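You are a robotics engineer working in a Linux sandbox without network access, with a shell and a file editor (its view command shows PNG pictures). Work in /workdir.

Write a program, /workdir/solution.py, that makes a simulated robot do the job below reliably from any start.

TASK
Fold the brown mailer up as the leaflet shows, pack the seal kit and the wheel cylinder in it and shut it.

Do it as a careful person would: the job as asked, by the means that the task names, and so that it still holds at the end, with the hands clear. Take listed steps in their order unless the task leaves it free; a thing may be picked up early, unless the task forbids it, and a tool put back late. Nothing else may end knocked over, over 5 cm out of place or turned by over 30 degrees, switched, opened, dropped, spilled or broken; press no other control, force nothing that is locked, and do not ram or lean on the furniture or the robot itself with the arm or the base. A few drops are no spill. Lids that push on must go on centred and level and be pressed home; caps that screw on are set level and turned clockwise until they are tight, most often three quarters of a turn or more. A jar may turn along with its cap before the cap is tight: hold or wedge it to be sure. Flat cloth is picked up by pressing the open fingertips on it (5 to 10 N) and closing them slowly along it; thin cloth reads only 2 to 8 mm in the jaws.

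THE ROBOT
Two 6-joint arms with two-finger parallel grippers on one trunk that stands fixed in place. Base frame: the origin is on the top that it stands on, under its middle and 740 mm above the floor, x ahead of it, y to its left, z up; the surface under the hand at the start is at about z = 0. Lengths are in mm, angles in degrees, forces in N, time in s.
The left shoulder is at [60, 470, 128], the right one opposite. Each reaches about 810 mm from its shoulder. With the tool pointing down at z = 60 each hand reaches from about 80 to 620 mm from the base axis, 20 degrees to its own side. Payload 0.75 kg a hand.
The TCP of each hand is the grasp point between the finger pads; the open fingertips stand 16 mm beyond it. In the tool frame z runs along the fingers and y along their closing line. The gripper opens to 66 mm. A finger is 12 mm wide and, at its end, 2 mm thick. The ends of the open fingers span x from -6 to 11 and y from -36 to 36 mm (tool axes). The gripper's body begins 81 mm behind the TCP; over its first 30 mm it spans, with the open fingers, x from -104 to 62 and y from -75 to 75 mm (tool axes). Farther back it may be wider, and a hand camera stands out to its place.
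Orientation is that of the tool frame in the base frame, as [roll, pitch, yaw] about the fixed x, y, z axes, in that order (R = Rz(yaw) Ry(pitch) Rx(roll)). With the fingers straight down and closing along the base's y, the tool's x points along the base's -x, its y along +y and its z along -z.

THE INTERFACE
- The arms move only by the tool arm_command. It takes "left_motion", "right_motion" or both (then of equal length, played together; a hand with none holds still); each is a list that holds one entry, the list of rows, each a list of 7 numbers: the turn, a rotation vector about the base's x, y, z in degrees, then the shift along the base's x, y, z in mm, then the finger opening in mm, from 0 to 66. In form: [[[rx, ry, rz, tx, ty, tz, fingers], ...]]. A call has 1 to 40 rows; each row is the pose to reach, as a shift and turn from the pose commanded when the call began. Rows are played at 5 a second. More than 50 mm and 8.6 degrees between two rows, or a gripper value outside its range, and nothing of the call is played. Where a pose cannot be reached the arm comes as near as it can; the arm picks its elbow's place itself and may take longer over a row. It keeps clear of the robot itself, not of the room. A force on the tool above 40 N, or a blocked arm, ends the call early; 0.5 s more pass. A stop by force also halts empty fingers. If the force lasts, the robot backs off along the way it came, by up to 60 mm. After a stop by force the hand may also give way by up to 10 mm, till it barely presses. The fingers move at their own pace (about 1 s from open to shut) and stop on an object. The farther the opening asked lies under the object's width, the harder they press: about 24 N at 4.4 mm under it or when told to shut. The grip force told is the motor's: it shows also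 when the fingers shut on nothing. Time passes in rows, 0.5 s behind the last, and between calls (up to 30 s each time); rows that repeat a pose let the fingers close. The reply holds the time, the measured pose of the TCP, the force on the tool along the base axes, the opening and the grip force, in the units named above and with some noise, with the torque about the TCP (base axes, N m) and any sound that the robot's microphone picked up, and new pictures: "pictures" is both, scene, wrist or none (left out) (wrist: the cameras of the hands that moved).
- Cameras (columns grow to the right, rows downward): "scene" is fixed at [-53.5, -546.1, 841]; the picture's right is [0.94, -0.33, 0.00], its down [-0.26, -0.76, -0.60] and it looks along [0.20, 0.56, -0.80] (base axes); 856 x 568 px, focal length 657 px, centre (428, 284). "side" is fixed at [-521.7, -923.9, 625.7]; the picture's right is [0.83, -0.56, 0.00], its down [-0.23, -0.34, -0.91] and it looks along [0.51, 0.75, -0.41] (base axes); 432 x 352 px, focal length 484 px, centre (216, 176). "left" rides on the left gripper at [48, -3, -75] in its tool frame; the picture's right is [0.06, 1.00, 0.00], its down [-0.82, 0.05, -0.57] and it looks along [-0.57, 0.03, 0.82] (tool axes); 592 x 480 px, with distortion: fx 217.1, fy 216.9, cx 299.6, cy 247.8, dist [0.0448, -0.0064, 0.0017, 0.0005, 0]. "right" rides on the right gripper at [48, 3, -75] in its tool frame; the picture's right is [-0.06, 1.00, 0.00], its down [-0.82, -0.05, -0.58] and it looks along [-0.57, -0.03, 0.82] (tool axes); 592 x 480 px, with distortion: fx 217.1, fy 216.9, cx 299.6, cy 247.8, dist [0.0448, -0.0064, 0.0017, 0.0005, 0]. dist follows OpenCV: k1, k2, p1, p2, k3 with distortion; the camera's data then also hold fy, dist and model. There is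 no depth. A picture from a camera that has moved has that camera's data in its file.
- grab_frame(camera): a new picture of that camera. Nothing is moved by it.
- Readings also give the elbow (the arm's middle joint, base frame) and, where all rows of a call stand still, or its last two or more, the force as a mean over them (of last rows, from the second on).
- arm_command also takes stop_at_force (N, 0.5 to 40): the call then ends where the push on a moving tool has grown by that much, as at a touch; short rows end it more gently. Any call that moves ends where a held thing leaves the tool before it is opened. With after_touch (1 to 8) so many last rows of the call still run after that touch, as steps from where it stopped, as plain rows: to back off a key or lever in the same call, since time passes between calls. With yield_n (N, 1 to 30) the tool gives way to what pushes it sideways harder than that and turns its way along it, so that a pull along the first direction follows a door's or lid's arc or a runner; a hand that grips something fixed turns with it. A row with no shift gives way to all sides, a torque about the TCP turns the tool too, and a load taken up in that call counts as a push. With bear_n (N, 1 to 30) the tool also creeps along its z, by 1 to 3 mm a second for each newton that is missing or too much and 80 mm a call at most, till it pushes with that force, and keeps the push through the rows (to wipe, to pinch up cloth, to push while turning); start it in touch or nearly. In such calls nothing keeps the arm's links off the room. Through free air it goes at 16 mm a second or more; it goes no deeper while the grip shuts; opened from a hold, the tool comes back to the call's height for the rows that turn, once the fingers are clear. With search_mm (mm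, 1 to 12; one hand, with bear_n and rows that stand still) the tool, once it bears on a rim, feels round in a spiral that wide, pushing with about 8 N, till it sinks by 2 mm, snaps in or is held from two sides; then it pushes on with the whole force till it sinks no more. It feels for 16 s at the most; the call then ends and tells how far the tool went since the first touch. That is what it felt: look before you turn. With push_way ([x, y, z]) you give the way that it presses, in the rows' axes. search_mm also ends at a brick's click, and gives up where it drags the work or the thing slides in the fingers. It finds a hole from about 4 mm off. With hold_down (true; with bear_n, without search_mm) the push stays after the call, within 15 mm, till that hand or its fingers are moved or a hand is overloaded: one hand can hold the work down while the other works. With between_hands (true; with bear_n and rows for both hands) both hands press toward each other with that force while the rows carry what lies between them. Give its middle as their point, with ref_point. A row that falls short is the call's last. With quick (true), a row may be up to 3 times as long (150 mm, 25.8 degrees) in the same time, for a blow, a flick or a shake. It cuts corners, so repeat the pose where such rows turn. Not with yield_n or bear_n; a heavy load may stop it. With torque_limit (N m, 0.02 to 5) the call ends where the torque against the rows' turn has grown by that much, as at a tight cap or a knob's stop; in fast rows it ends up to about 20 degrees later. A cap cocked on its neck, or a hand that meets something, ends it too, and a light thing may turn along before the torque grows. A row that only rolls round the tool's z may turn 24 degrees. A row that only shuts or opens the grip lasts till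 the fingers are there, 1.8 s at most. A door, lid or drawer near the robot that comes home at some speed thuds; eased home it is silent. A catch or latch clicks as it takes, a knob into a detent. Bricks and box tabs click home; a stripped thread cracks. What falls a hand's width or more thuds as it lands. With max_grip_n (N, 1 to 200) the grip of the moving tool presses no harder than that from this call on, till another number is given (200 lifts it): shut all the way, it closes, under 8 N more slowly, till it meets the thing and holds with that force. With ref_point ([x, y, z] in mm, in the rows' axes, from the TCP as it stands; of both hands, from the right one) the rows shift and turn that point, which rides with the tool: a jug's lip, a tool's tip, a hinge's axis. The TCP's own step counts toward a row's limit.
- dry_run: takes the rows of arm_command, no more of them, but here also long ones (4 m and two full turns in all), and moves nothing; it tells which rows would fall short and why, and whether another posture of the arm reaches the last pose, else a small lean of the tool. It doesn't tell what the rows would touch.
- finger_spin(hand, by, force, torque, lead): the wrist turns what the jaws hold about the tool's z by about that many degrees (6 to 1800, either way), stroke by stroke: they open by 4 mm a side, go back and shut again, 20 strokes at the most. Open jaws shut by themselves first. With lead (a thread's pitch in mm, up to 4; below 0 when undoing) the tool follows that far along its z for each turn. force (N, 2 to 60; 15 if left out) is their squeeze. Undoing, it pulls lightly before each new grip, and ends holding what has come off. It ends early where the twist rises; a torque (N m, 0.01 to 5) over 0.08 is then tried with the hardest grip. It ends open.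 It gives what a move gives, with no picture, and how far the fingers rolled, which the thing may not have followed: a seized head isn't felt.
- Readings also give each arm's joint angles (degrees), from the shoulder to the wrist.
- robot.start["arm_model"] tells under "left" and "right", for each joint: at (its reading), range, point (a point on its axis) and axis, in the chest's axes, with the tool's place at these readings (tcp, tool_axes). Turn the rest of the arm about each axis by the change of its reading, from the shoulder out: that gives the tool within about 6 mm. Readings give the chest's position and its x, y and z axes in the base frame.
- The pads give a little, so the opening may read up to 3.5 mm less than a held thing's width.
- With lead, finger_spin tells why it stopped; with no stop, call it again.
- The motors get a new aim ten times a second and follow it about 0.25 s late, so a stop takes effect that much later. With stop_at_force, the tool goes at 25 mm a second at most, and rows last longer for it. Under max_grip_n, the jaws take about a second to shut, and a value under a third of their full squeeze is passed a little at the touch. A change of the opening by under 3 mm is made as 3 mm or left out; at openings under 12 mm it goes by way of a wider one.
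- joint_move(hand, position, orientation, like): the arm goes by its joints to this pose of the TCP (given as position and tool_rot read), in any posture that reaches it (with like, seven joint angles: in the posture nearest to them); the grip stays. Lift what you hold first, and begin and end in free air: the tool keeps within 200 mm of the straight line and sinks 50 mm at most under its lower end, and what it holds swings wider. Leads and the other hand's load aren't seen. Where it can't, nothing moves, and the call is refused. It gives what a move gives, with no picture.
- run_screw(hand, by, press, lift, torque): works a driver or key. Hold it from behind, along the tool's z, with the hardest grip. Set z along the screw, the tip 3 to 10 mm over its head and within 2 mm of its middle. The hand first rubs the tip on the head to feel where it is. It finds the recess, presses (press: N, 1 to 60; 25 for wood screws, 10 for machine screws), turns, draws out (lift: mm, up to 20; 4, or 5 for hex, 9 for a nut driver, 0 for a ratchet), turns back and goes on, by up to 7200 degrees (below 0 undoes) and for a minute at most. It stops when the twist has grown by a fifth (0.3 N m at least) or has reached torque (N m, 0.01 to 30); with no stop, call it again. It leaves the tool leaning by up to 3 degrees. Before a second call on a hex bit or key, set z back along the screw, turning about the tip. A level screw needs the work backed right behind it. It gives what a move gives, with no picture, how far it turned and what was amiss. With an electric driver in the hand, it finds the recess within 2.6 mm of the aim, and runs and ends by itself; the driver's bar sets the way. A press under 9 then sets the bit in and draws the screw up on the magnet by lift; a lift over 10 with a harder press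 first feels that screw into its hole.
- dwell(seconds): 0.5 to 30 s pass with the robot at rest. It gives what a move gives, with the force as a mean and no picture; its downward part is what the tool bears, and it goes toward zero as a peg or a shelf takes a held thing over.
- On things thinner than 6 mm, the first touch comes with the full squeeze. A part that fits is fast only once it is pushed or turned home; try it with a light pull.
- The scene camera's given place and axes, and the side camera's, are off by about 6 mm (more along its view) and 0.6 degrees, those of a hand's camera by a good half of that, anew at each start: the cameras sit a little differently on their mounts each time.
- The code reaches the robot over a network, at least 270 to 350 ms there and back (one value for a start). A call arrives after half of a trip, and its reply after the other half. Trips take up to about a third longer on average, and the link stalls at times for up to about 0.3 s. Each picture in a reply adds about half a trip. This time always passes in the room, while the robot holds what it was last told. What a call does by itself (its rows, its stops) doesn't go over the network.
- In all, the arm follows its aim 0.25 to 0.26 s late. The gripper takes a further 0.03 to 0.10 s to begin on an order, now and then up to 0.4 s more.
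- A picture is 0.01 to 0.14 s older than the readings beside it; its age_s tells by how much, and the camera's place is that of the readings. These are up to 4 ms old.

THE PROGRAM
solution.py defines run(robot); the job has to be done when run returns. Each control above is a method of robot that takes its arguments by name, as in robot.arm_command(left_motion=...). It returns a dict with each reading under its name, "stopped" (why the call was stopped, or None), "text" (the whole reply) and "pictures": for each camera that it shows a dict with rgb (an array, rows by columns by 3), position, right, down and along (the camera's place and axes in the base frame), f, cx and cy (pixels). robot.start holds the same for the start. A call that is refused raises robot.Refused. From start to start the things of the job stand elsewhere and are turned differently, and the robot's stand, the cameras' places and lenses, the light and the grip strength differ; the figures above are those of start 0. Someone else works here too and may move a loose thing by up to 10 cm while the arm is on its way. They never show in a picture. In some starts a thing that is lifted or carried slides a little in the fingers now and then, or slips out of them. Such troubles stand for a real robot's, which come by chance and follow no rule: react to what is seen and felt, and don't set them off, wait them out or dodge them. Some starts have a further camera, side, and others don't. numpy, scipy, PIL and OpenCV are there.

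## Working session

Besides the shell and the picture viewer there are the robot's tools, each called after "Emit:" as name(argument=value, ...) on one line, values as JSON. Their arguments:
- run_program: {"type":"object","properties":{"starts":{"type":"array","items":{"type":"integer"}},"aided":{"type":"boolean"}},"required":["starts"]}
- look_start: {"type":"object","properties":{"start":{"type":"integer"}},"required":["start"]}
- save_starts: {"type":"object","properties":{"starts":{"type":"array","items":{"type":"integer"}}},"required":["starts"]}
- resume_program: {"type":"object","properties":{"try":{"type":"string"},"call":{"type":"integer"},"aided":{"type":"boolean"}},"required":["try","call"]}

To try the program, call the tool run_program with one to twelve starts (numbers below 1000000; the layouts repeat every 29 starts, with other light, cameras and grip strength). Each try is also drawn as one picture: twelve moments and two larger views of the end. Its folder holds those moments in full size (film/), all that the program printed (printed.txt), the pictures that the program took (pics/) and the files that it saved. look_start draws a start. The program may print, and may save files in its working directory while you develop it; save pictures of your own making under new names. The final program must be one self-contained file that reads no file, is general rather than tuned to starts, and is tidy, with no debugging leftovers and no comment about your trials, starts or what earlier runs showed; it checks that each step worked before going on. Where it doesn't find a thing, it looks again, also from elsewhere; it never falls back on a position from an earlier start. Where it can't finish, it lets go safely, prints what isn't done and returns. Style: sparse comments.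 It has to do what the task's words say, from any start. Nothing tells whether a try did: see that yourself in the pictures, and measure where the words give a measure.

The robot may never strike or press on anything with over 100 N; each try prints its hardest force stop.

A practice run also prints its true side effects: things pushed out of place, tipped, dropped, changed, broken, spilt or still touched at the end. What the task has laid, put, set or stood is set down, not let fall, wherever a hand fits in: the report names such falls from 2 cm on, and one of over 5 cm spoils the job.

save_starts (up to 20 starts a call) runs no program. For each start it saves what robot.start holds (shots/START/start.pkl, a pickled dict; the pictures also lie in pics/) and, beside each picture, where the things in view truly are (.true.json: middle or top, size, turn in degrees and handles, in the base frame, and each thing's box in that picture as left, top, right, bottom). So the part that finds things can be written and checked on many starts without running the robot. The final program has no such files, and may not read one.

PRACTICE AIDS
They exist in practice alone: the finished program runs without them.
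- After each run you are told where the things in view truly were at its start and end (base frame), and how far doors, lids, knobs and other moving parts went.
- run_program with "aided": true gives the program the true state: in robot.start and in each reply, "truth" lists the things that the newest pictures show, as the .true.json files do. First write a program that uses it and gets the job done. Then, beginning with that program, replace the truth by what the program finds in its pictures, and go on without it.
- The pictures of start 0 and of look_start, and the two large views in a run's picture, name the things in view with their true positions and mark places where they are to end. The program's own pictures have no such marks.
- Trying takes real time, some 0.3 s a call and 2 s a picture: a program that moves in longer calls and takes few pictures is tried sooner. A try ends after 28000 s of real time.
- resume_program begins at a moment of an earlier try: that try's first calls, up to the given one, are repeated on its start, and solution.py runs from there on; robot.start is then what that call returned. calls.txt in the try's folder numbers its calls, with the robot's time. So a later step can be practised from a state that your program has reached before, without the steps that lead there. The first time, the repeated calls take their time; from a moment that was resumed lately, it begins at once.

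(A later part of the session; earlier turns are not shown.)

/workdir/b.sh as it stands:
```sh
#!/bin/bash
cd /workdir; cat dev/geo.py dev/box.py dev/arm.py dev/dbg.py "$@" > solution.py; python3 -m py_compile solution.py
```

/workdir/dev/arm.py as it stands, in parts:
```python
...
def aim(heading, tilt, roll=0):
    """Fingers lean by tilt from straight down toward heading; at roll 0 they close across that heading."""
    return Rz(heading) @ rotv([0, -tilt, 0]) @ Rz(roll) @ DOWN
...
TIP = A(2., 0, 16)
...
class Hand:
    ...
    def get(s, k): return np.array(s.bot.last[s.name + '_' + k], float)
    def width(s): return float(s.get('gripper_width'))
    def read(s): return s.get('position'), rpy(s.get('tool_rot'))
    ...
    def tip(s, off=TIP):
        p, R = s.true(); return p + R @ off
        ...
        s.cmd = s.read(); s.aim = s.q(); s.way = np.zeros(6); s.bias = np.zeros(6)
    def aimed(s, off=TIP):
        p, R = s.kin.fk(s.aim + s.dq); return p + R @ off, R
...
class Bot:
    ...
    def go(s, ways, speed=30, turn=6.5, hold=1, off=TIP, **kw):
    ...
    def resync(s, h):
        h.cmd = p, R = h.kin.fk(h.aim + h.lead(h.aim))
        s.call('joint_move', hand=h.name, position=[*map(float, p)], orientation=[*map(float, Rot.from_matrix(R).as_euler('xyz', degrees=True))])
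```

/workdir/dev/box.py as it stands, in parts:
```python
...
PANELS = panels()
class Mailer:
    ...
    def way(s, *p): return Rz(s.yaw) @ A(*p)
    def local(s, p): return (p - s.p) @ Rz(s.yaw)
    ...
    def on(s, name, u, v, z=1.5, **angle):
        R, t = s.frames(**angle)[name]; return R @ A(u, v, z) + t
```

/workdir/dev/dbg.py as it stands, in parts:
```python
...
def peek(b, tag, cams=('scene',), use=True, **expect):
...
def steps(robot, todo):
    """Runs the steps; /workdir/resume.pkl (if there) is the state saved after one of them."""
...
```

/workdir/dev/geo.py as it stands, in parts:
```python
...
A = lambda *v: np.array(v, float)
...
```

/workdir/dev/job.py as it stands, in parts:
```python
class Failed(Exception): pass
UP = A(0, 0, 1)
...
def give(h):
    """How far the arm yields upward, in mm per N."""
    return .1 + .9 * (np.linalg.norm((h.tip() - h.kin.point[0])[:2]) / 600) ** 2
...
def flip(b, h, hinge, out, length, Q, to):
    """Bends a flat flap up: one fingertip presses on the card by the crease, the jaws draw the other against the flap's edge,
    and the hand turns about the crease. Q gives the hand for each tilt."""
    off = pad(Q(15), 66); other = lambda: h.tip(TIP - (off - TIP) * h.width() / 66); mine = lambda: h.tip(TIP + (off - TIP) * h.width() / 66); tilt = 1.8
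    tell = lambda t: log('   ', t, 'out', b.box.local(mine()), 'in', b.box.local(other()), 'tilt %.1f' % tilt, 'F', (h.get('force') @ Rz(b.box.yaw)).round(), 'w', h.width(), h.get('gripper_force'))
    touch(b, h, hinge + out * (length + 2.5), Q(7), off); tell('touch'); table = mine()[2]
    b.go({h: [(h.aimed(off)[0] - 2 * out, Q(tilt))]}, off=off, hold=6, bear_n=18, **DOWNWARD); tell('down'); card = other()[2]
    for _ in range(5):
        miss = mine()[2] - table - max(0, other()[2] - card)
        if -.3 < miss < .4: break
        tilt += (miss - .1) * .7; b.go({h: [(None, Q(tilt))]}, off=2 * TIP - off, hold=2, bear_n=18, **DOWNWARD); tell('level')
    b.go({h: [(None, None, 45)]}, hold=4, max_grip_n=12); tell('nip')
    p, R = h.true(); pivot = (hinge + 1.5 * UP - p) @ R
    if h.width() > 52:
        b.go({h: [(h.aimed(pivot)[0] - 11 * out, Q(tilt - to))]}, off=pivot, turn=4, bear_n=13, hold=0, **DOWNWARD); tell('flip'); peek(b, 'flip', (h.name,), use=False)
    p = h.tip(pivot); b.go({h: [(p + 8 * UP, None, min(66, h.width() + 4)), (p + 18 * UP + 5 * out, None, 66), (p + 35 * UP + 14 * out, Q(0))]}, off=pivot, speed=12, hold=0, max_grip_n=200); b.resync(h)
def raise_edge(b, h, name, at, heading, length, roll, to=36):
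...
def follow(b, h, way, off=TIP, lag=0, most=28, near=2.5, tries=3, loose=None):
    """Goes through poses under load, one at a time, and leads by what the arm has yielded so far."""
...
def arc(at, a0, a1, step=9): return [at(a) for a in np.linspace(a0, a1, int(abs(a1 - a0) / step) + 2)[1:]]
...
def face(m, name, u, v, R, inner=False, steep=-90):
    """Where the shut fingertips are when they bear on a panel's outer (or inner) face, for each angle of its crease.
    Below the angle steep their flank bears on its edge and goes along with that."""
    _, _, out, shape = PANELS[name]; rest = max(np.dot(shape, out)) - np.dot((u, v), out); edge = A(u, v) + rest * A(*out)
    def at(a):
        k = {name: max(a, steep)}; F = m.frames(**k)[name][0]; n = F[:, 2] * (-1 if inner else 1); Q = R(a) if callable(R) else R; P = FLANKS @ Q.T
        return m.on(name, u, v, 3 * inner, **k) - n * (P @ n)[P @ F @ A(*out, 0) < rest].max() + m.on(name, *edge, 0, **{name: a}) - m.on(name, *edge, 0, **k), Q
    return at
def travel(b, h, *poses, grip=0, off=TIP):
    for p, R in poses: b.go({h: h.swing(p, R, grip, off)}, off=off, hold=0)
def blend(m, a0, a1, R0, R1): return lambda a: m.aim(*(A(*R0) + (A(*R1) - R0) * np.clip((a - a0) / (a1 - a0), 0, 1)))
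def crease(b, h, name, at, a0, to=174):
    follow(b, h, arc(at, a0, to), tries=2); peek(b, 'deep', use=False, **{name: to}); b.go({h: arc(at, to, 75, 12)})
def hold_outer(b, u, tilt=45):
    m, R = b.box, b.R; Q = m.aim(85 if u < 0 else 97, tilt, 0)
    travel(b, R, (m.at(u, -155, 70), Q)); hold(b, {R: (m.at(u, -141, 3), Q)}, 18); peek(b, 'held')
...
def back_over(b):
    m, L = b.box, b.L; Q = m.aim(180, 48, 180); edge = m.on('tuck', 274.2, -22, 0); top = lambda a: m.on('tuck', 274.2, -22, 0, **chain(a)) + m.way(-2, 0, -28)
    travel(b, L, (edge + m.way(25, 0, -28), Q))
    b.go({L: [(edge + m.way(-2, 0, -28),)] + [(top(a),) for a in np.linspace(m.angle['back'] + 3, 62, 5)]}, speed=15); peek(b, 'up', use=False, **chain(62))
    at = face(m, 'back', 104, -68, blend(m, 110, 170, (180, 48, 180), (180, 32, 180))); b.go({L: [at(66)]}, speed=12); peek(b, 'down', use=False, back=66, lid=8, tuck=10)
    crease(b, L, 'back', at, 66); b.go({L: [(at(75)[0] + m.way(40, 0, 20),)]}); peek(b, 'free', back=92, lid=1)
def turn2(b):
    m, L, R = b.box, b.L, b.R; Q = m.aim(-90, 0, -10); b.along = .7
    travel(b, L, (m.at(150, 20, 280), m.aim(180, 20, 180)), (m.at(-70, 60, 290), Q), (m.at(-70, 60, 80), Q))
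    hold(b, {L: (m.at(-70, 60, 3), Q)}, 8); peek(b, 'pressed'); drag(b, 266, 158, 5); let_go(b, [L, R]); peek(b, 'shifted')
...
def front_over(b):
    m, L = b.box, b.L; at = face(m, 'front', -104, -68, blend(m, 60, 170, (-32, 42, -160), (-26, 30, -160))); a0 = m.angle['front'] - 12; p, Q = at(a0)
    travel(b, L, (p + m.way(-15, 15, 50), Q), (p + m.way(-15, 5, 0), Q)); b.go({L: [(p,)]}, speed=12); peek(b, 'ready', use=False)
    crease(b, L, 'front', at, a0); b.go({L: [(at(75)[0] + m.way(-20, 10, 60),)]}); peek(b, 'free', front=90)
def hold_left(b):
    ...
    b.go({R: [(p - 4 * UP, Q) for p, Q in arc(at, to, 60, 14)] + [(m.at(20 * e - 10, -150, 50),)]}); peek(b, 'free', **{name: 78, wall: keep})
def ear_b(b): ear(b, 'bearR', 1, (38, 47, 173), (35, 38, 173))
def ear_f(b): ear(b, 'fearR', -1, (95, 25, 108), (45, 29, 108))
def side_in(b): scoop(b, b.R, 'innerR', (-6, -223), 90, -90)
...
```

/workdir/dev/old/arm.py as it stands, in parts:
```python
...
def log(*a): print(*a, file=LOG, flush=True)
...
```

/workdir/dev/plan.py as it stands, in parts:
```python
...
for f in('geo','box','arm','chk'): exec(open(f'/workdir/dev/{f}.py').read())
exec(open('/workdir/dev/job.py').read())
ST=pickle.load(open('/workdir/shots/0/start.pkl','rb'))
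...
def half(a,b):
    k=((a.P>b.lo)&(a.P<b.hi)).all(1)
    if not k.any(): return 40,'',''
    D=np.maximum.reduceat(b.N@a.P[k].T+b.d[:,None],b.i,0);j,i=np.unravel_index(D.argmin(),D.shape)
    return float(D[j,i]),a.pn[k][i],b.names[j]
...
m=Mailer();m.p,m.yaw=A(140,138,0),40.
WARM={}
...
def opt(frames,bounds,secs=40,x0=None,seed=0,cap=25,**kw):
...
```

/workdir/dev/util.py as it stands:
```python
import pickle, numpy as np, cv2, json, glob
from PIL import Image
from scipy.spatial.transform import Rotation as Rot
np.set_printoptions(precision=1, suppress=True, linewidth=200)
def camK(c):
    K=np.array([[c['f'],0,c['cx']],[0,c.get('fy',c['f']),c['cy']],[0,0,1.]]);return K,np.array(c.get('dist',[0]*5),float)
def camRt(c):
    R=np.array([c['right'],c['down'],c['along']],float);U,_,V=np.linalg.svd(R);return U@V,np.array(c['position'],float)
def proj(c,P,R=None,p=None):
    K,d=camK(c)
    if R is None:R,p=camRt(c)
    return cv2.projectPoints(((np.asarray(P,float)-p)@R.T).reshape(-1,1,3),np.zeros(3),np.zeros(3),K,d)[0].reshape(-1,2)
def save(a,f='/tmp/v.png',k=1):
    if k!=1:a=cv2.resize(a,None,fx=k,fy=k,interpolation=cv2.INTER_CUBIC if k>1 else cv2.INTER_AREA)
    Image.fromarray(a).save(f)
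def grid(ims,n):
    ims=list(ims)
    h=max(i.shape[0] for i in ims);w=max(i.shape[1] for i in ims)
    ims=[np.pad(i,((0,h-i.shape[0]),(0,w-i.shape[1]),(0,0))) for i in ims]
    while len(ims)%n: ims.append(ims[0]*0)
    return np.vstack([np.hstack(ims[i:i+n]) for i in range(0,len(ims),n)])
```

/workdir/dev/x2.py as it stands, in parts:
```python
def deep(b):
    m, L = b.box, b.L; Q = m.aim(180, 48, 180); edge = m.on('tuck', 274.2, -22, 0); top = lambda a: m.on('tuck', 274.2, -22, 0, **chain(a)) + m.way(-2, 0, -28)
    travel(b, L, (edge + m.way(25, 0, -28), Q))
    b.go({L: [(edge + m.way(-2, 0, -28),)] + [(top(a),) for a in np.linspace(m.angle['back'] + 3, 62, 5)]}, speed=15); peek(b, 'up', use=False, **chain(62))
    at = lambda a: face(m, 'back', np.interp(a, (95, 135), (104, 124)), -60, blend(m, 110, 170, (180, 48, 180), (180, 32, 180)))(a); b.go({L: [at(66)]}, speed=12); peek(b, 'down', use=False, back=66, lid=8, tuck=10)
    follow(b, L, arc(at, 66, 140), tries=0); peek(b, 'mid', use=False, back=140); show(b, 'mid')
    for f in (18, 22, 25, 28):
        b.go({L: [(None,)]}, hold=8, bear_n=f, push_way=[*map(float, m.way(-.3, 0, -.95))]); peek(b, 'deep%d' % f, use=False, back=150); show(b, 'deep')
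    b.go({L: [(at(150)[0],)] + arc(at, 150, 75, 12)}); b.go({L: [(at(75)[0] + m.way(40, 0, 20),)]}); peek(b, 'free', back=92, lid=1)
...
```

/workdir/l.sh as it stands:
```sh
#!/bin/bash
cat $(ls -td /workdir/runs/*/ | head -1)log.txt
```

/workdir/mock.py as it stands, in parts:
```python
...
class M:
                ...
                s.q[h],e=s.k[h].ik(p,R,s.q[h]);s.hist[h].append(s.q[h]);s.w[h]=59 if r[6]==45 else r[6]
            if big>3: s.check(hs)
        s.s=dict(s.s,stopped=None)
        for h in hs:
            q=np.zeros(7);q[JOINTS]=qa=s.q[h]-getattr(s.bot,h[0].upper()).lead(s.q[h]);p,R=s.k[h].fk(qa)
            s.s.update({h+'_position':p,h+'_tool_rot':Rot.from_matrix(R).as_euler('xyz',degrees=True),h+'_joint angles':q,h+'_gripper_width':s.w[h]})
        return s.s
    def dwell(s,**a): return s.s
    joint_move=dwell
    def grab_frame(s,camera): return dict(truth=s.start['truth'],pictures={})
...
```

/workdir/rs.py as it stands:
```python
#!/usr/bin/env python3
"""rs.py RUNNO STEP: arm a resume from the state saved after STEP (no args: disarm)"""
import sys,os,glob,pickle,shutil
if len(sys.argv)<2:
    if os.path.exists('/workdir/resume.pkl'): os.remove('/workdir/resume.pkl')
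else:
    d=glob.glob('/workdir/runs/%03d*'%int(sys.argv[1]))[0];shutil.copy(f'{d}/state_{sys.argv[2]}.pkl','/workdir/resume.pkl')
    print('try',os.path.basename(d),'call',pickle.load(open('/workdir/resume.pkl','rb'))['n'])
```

Emit:
resume_program(try="053_start0", call=78, aided=true)

```text
start 0: the program ran to its end; ended at 180 s after 25 calls; force stops 1, the hardest at 40 N; side effects: parcel back is still touched; parcel lid is still touched; parcel flap is still touched; picture: runs/054_start0/film.png
truly, at the start (base frame, mm): brown mailer middle [159.0, 145.0, 2.0], turned -79.0 degrees; seal kit middle [77.0, -302.0, 20.0], turned 164.0 degrees; brown mailer inside top [163.0, 146.0, 3.0], turned -79.0 degrees; wheel cylinder middle [104.0, -210.0, 25.0], turned 164.0 degrees; brown mailer right lid wing middle [341.0, 77.0, 2.0], turned to 0.0 degrees (shut 90.0, open 0.0); brown mailer right back ear middle [260.0, 55.0, 2.0], turned to 0.0 degrees (shut 90.0, open 0.0); brown mailer lid middle [322.0, 176.0, 2.0], turned to -0.0 degrees (shut 90.0, open 0.0); brown mailer tuck flap middle [399.0, 191.0, 2.0], turned to -0.0 degrees (shut 90.0, open 0.0); brown mailer back wall middle [241.0, 161.0, 2.0], turned to -0.0 degrees (shut 90.0, open 0.0); blue shorts middle [345.0, -374.0, 33.0], its own corners (two of the hem, then the upper outer ends) [[337.0, -426.0, 1.0], [454.0, -421.0, 1.0], [468.0, -313.0, 3.0], [319.0, -286.0, 3.0]], the middle of its top edge [424.0, -358.0, 1.0], 18% lying open; box leaflet middle [577.0, 127.0, 133.0], turned -96.0 degrees; brown mailer right outer wall middle [182.0, 26.0, 2.0], turned to -0.0 degrees (shut 90.0, open 0.0); brown mailer right wall top middle [188.0, -9.0, 2.0], turned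 to -0.0 degrees (shut 90.0, open 0.0); brown mailer right inner wall middle [195.0, -43.0, 2.0], turned to -0.0 degrees (shut 90.0, open 0.0); brown mailer left lid wing middle [303.0, 275.0, 2.0], turned to 0.0 degrees (shut 90.0, open 0.0); brown mailer left back ear middle [220.0, 266.0, 2.0], turned to 0.0 degrees (shut 90.0, open 0.0)
truly, at the end (base frame, mm): brown mailer middle [147.0, 122.0, 2.0], turned -39.0 degrees; seal kit middle [77.0, -302.0, 20.0], turned 164.0 degrees; brown mailer inside top [149.0, 126.0, 3.0], turned -39.0 degrees; wheel cylinder middle [104.0, -210.0, 25.0], turned 164.0 degrees; brown mailer right outer wall middle [242.0, 47.0, 2.0], turned to 0.0 degrees (shut 90.0, open 0.0); brown mailer right wall top middle [270.0, 25.0, 2.0], turned to 0.7 degrees (shut 90.0, open 0.0); brown mailer right back ear middle [236.0, 89.0, 32.0], turned to -74.9 degrees (shut 90.0, open 0.0); brown mailer right inner wall middle [296.0, 4.0, 9.0], turned to 11.9 degrees (shut 90.0, open 0.0); brown mailer right lid wing middle [191.0, 17.0, 43.0], turned to 0.2 degrees (shut 90.0, open 0.0); brown mailer back wall middle [160.0, 139.0, 12.0], turned to 161.0 degrees (shut 90.0, open 0.0); brown mailer lid middle [112.0, 79.0, 44.0], turned to -5.7 degrees (shut 90.0, open 0.0); brown mailer right front ear middle [180.0, -9.0, 7.0], turned to 0.1 degrees (shut 90.0, open 0.0); brown mailer front wall middle [95.0, 57.0, 7.0], turned to 9.8 degrees (shut 90.0, open 0.0); brown mailer tuck flap middle [67.0, 22.0, 71.0], turned to 11.8 degrees (shut 90.0, open 0.0); brown mailer left back ear middle [94.0, 202.0, 32.0], turned to -75.0 degrees (shut 90.0, open 0.0); brown mailer left lid wing middle [34.0, 142.0, 43.0], turned to 0.1 degrees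 (shut 90.0, open 0.0)
truly, parts that move: brown mailer right lid wing turns from 90 (shut) to 0 (open) degrees: 0 at the start, 0 to 0.3 on the way, 0.2 at the end; brown mailer right back ear turns from 90 (shut) to 0 (open) degrees: 0 at the start, -78.8 to 0.4 on the way, -74.9 at the end; brown mailer lid turns from 90 (shut) to 0 (open) degrees: -0 at the start, -8.8 to 12 on the way, -5.7 at the end; brown mailer tuck flap turns from 90 (shut) to 0 (open) degrees: -0 at the start, -0 to 35.8 on the way, 11.8 at the end; brown mailer back wall turns from 90 (shut) to 0 (open) degrees: -0 at the start, -0.7 to 163.3 on the way, 161 at the end; brown mailer right outer wall turns from 90 (shut) to 0 (open) degrees: -0 at the start, -0.1 to 0.4 on the way, 0 at the end; brown mailer right wall top turns from 90 (shut) to 0 (open) degrees: -0 at the start, -1.3 to 1.3 on the way, 0.7 at the end; brown mailer right inner wall turns from 90 (shut) to 0 (open) degrees: -0 at the start, -0 to 36.3 on the way, 11.9 at the end
```

```bash
cd /workdir; ./l.sh | cut -c1-200 | sed -E 's/ (innerR=1[0-9])//g' | head -60
```

```text
== back_over
81 up t 151.9 ([147.0, 128.0, 2.0], 51.0, 0) front=10 back=64 lid=9 tuck=17
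83 down t 156.1 ([147.0, 128.0, 2.0], 51.0, 0) front=10 back=63 lid=6 tuck=16
    lack [ 0.7 -0.3 -1.3] lag [-0.6  2.3 -2.7] F [ 6. 12.  6.] other [ 0.  0. 20.]
93 mid t 167.4 ([147.0, 127.0, 2.0], 51.0, 0) front=10 back=138 lid=3 tuck=16 bearL=-3 bearR=-3
93 mid l tip [ -3.8 -59.7  50.5] err [-0.1 -2.   3.9] F [ 6. 12.  6.] w 0.0
93 mid r tip [  -3.8 -129.9    7.6] err [ 7.6  5.9 -1.7] F [ 0.  0. 20.] w 0.0
95 deep18 t 170.6 ([146.0, 125.0, 2.0], 52.0, 0) front=10 back=147 lid=3 tuck=16 bearL=-23 bearR=-23
95 deep l tip [-12.5 -60.7  42. ] err [-8.9 -3.  -4.5] F [ 7.  8. 18.] w 0.0
95 deep r tip [  -3.8 -129.9    7.6] err [ 7.6  5.9 -1.7] F [-1.  0. 20.] w 0.0
97 deep22 t 173.7 ([145.0, 123.0, 2.0], 52.0, 0) front=10 back=155 lid=2 tuck=16 bearL=-48 bearR=-48
97 deep l tip [-17.4 -62.   34.5] err [-13.8  -4.3 -12.1] F [ 8. 11. 23.] w 0.0
97 deep r tip [  -3.7 -129.9    7.6] err [ 7.6  5.8 -1.7] F [-1. -0. 20.] w 0.0
99 deep25 t 176.8 ([146.0, 123.0, 2.0], 52.0, 0) front=10 back=163 lid=-9 tuck=12 bearL=-79 bearR=-79
99 deep l tip [-20.9 -62.5  24.3] err [-17.2  -4.8 -22.2] F [13. 13. 30.] w 0.0
99 deep r tip [  -3.7 -129.9    7.5] err [ 7.6  5.8 -1.8] F [-0. -0. 19.] w 0.0
100 >> stopped in row 3 (left hand): the force on the tool passed its limit at 40 N (the readings are from after the stop); the commanded pose is now the measured one
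FAILED stop
103 failed t 178.8 ([147.0, 123.0, 2.0], 51.0, 0) front=10 back=161 lid=-6 tuck=12 bearL=-75 bearR=-75
```

```bash
cd /workdir
cat > /tmp/o11.py <<'E'
exec(open('/workdir/dev/plan.py').read())
m.p,m.yaw=A(266,158,0),5.
W=dict(front=88,back=88,lid=2,innerR=12,fearL=-38,bearL=-38,tuck=12)
def pre(**k): m.angle.update(dict.fromkeys(PANELS,0.));m.angle.update(W);m.angle.update(k)
def ear(name,e,a,Q,h,r,**k):
    pre();p,Q=face(m,name,(51.5+h)*e,-85-r,Q,steep=75)(a);return dict(W,**{name:max(a,-38)},**k),(p,Q,0,TIP)
name,e,other=(('bearR',1,dict(fearR=-38)),('fearR',-1,dict(bearR=80)))[int(sys.argv[1])]
def F(h0,h1,h2,t0,t1,t2,roll,h,r):
    P=lambda k,*v:np.interp(k,(-55,40,148),v)
    return [(a,dict(R=r)) for a,r in [ear(name,e,k,m.aim(P(k,h0,h1,h2),P(k,t0,t1,t2),roll),h,r,**other) for k in(-55,-10,40,95,148)]]
H=(20,150) if e>0 else (0,130)
x=opt(F,dict(h0=H,h1=H,h2=H,t0=(10,58),t1=(10,58),t2=(10,56),roll=(-180,180),h=(26,36),r=(32,38)),110,skip=('base',name))
print([WARM[k,'R'][3:].round() for k in range(5)])
E
export OMP_NUM_THREADS=1; python3 /tmp/o11.py 0 & python3 /tmp/o11.py 1; wait
```

```text
13 h0=38 h1=11 h2=28 t0=32 t1=27 t2=32 roll=-62 h=36 r=32 | 4Rfbox:22(finger/bearR) 4Rbox:25(rail/lid) 0Rfix:25(cam/polefoot) 3Rbox:27(rail/wingR) 3Rfbox:29(finger/front) 0Rwp:31(/)
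13 h0=30 h1=37 h2=30 t0=20 t1=33 t2=35 roll=-64 h=32 r=35 | 4Rfbox:20(finger/front) 4Rbox:24(block/wingR) 3Rfbox:25(finger/front) 2Rwp:26(/) 3Rwp:30(/) 3Rbox:33(cam/front)
[array([-19.,  51., 123.]), array([-27.,  42., 124.]), array([-35.,  34., 125.]), array([-34.,  38., 126.]), array([-33.,  43., 126.])]
4 h0=67 h1=84 h2=20 t0=50 t1=48 t2=29 roll=-180 h=36 r=38 | 0Rwp:7(/) 0Rleaf:8(rail/leaflet) 1Rwp:14(/) 0Rbox:14(rail/wingR) 3Rwp:15(/) 0Rlow:15(/)
2 h0=73 h1=80 h2=20 t0=57 t1=45 t2=36 roll=91 h=35 r=38 | 0Rbox:5(rail/innerR) 0Rleaf:7(rail/leaflet) 4Rbox:7(rail/wingR) 2Rroll:9(/) 1Rroll:13(/) 2Rbox:13(rail/wingR)
[array([ 99.,  22., 154.]), array([ 83.,  23., 167.]), array([  61.,   23., -171.]), array([-31.,  22., -49.]), array([-35.,  54., -23.])]
```

```bash
cd /workdir; cat > /tmp/o11.py <<'E'
exec(open('/workdir/dev/plan.py').read())
m.p,m.yaw=A(266,158,0),float(sys.argv[1])
W=dict(front=88,back=88,lid=0,innerR=12,fearL=-38,bearL=-38,tuck=12)
def pre(**k): m.angle.update(dict.fromkeys(PANELS,0.));m.angle.update(W);m.angle.update(k)
def ear(name,e,a,Q,h,r,**k):
    pre();p,Q=face(m,name,(51.5+h)*e,-85-r,Q,steep=75)(a);return dict(W,**{name:max(a,-38)},**k),(p,Q,0,TIP)
name,e,other=('bearR',1,dict(fearR=80))
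def F(h0,h1,h2,t0,t1,t2,roll,h,r):
    P=lambda k,*v:np.interp(k,(-52,40,148),v)
    return [(a,dict(R=r)) for a,r in [ear(name,e,k,m.aim(P(k,h0,h1,h2),P(k,t0,t1,t2),roll),h,r,**other) for k in(-52,-10,40,70,105,148)]]
H=(0,150)
x=opt(F,dict(h0=H,h1=H,h2=H,t0=(10,58),t1=(10,58),t2=(10,56),roll=(-180,180),h=(22,36),r=(32,40)),120,skip=('base',name),x0=[100,70,30,35,30,28,170,32,38])
print([WARM[k,'R'][3:].round() for k in range(6)])
E
export OMP_NUM_THREADS=1; python3 /tmp/o11.py 5 & python3 /tmp/o11.py 22; wait
```

```text
1 h0=23 h1=13 h2=0 t0=55 t1=33 t2=27 roll=145 h=36 r=40 | 0Rleaf:4(rail/leaflet) 0Rbox:6(block/fearR) 0Rfbox:6(finger/wingR) 0Rwp:7(/) 0Rlow:9(/) 4Rfbox:12(finger/fearR)
-0 h0=4 h1=17 h2=0 t0=58 t1=45 t2=43 roll=-3 h=35 r=37 | 0Rfbox:1(finger/wingR) 0Rbox:6(block/wingR) 0Rleaf:8(rail/leaflet) 5Rbox:8(cam/front) 4Rfbox:9(finger/fearR) 4Rbox:16(cam/front)
[array([-76.,  37., 102.]), array([-70.,  29.,  95.]), array([-52.,  26.,  74.]), array([-52.,  33.,  79.]), array([-49.,  42.,  82.]), array([-44.,  53.,  80.])]
6 h0=70 h1=0 h2=38 t0=49 t1=31 t2=36 roll=166 h=36 r=39 | 0Rleaf:10(rail/leaflet) 0Rwp:11(/) 0Rbox:12(rail/wingR) 4Rfbox:12(finger/fearR) 2Rbox:14(cam/wingR) 1Rwp:15(/)
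4 h0=73 h1=69 h2=7 t0=49 t1=40 t2=37 roll=162 h=36 r=40 | 0Rleaf:6(rail/leaflet) 2Rwp:10(/) 1Rwp:10(/) 2Rbox:11(cam/wingR) 4Rfbox:11(finger/fearR) 0Rbox:12(rail/wingR)
[array([ 68.,  21., 113.]), array([ 57.,  18., 126.]), array([ 29.,  18., 159.]), array([ -23.,   20., -131.]), array([-39.,  39., -98.]), array([-37.,  66., -83.])]
```

```bash
cd /workdir; python3 - <<'E'
s=open('dev/job.py').read()
i=s.index("def crease(b");j=s.index("def hold_outer(b")
s=s[:i]+'''def crease(b, h, name, at, a0, forces=(20, 23, 25, 26), to=160):
    """Folds a wall over nearly flat, as its crease springs back by half."""
    m = b.box; follow(b, h, arc(at, a0, 140), tries=0); p0 = h.tip(); way = m.way(-.3 * PANELS[name][2][0], 0, -.95); angles = np.arange(175, 120, -5)
    for f in forces:
        b.go({h: [(None,)]}, hold=7, bear_n=f, push_way=[*map(float, way)]); got = np.interp(h.tip()[2], [at(a)[0][2] for a in angles], angles)
        peek(b, 'deep%d' % f, use=False, **{name: 160}); log('    got', got, 'F', h.get('force'), m.local(h.tip()))
        if got >= to: break
    h.sunk(h.tip() - p0 + way * (f - 8) * give(h)); b.go({h: arc(at, 150, 75, 12)})
'''+s[j:]
s=s.replace("at = face(m, 'back', 104, -68, blend(m, 110, 170, (180, 48, 180), (180, 32, 180))); b.go","at = lambda a: face(m, 'back', np.interp(a, (95, 135), (104, 124)), -60, blend(m, 110, 170, (180, 48, 180), (180, 32, 180)))(a); b.go")
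s=s.replace("b.go({L: [(at(75)[0] + m.way(40, 0, 20),)]}); peek(b, 'free', back=92, lid=1)","b.go({L: [(at(75)[0] + m.way(30, 0, 0),)]}); b.resync(L); peek(b, 'free', back=89, lid=1, bearL=-38, bearR=-38)\n"
"def back_ear(b):\n    m, L = b.box, b.L; at = face(m, 'bearR', 78, -120, m.aim(172, 50, 180), steep=75); p, Q = at(m.angle['bearR'] - 22)\n"
"    travel(b, L, (m.at(105, -80, 32), Q)); b.go({L: [(p,)] + arc(at, -50, 50)}, speed=12); peek(b, 'ear', use=False, bearR=50); b.go({L: [(m.at(70, -125, 32),), (m.at(120, -110, 70),)]}); peek(b, 'free', bearR=20)")
s=s.replace("at = face(m, 'front', -104, -68, blend(m, 60, 170, (-32, 42, -160), (-26, 30, -160))); a0","at = lambda a: face(m, 'front', np.interp(a, (95, 135), (-104, -111)), -62, blend(m, 60, 170, (-32, 42, -160), (-26, 30, -160)))(a); a0")
s=s.replace("crease(b, L, 'front', at, a0); b.go({L: [(at(75)[0] + m.way(-20, 10, 60),)]}); peek(b, 'free', front=90)","crease(b, L, 'front', at, a0, (22, 25, 27, 28)); b.go({L: [(at(75)[0] + m.way(-20, 10, 60),)]}); b.resync(L); peek(b, 'free', front=89, fearL=-38, fearR=-38)")
s=s.replace("def ear_b(b): ear(b, 'bearR', 1, (38, 47, 173), (35, 38, 173))\ndef ear_f(b): ear(b, 'fearR', -1, (95, 25, 108), (45, 29, 108))",
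"def ear_f(b): ear(b, 'fearR', -1, (32, 28, -63), (30, 33, -63))\ndef ear_b(b): ear(b, 'bearR', 1, (38, 45, 173), (35, 38, 173))\n"
"""def upright(b):
    m, R = b.box, b.R; Q = m.aim(32, 30, -63); at = face(m, 'front', -100, -62, Q); p = at(m.angle['front'] - 12)[0]
    travel(b, R, (p + m.way(-15, -60, 30), Q), (p + m.way(-15, 0, 0), Q)); follow(b, R, [(p, Q), at(85), at(96)], tries=1, most=8); peek(b, 'nudge', use=False, front=95)
    b.go({R: [(at(80)[0],), (p + m.way(-10, 0, 0),), (p + m.way(-10, -90, 60),)]}, speed=12); peek(b, 'free', front=89)
    Q = m.aim(100, 25, 180); wing = lambda a, w: m.on('wingR', 165, -112, -9, back=a, wingR=w); p = wing(m.angle['back'] - 8, 0)
    travel(b, R, (p + m.way(-30, -75, 20), Q), (p + m.way(10, -55, 10), Q)); b.go({R: [(p + m.way(10, 0, 0),), (wing(96, 18),)]}, speed=10); peek(b, 'nudge', use=False, back=96, wingR=18)
    b.go({R: [(wing(80, 0),), (wing(80, 0) + m.way(0, -60, 10),)]}, speed=12); peek(b, 'free', back=89, wingR=3)""")
s=s.replace("p = h.tip(pivot); b.go({h: [(p + 8 * UP, None, min(66, h.width() + 4)), (p + 18 * UP + 5 * out, None, 66), (p + 35 * UP + 14 * out, Q(0))]}","p = h.tip(pivot); b.go({h: [(p + 10 * UP, None, min(66, h.width() + 4)), (p + 24 * UP, None, 66), (p + 45 * UP + 14 * out, Q(0))]}")
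s=s.replace("(m.at(150, 20, 280), m.aim(180, 20, 180))","(m.at(150, -40, 280), m.aim(180, 20, 180))")
open('dev/job.py','w').write(s)
s=open('dev/arm.py').read()
s=s.replace("    def aimed(s, off=TIP):","    def sunk(s, by): s.cmd = s.cmd[0] + by, s.cmd[1]\n    def aimed(s, off=TIP):")
open('dev/arm.py','w').write(s)
E
cat > dev/x1.py <<'E'
def run(robot): steps(robot, [(f.__name__, f) for f in (start, turn1, flips, back_in, back_up, back_over, back_ear, turn2, front_in, front_up, front_over, hold_left, ear_f, ear_b, upright, side_in, side_up, side_over)[:STOP]])
STOP = 18
E
sed -i 's/^    joint_move=dwell/    def joint_move(s,hand,position,orientation):\n        s.q[hand]=s.k[hand].ik(A(*position),rpy(orientation),s.q[hand])[0];return s.arm_command(**{hand+"_motion":[[[0,0,0,0,0,0,s.w[hand]]]]})/' mock.py
./b.sh dev/job.py dev/x1.py; ./rs.py 53 back_up; OWN=1 ./mock.py 0 | cut -c1-170
```

```text
try 053_start0 call 78
up lway:7(tip/tuck)
down lbox:2(cam/lid)
deep20 
deep23 
deep25 
deep26 
free hh:23(rail/block)
ear hh:13(finger/rail) llow:-8(block/table) lbox:6(cam/wingR)
free hh:21(finger/rail) llow:10(block/table)
pressed lfix:10(rail/polefoot)
moved lfix:14(rail/polefoot)
shifted 
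held 
up lfix:14(block/pole)
free lfix:21(block/pole)
ready lfix:22(block/pole)
deep22 
deep25 
deep27 
deep28 
free 
held 
ready 
over 
free 
ready rwp:6(/)
over hh:22(rail/rail) rwp:10(/)
free hh:24(rail/rail)
nudge lbox:-5(finger/front)
free 
nudge lbox:-2(cam/wingL) rbox:0(finger/wingR)
free 
up 
free 
ready rway:6(tip/innerR)
push rbox:-0(finger/innerR)
roll50 
roll90 
roll120 hh:23(rail/rail)
roll150 hh:19(rail/rail)
roll165 hh:15(rail/rail)
roll172 hh:15(rail/rail)
pinch hh:16(rail/rail) rbox:-6(finger/innerR)
open 
mock ok
left [   1.  -20.   72.  -63.   29. -152.] [ 96.  32. 139.  62. 106.  91.] maxstep [6. 6. 8. 9. 6. 9.]
right [  48.    4.   48.  -58.   16. -113.] [ 87.  47. 116.  72.  74. 137.] maxstep [ 3.  6.  7.  6.  5. 11.]
```

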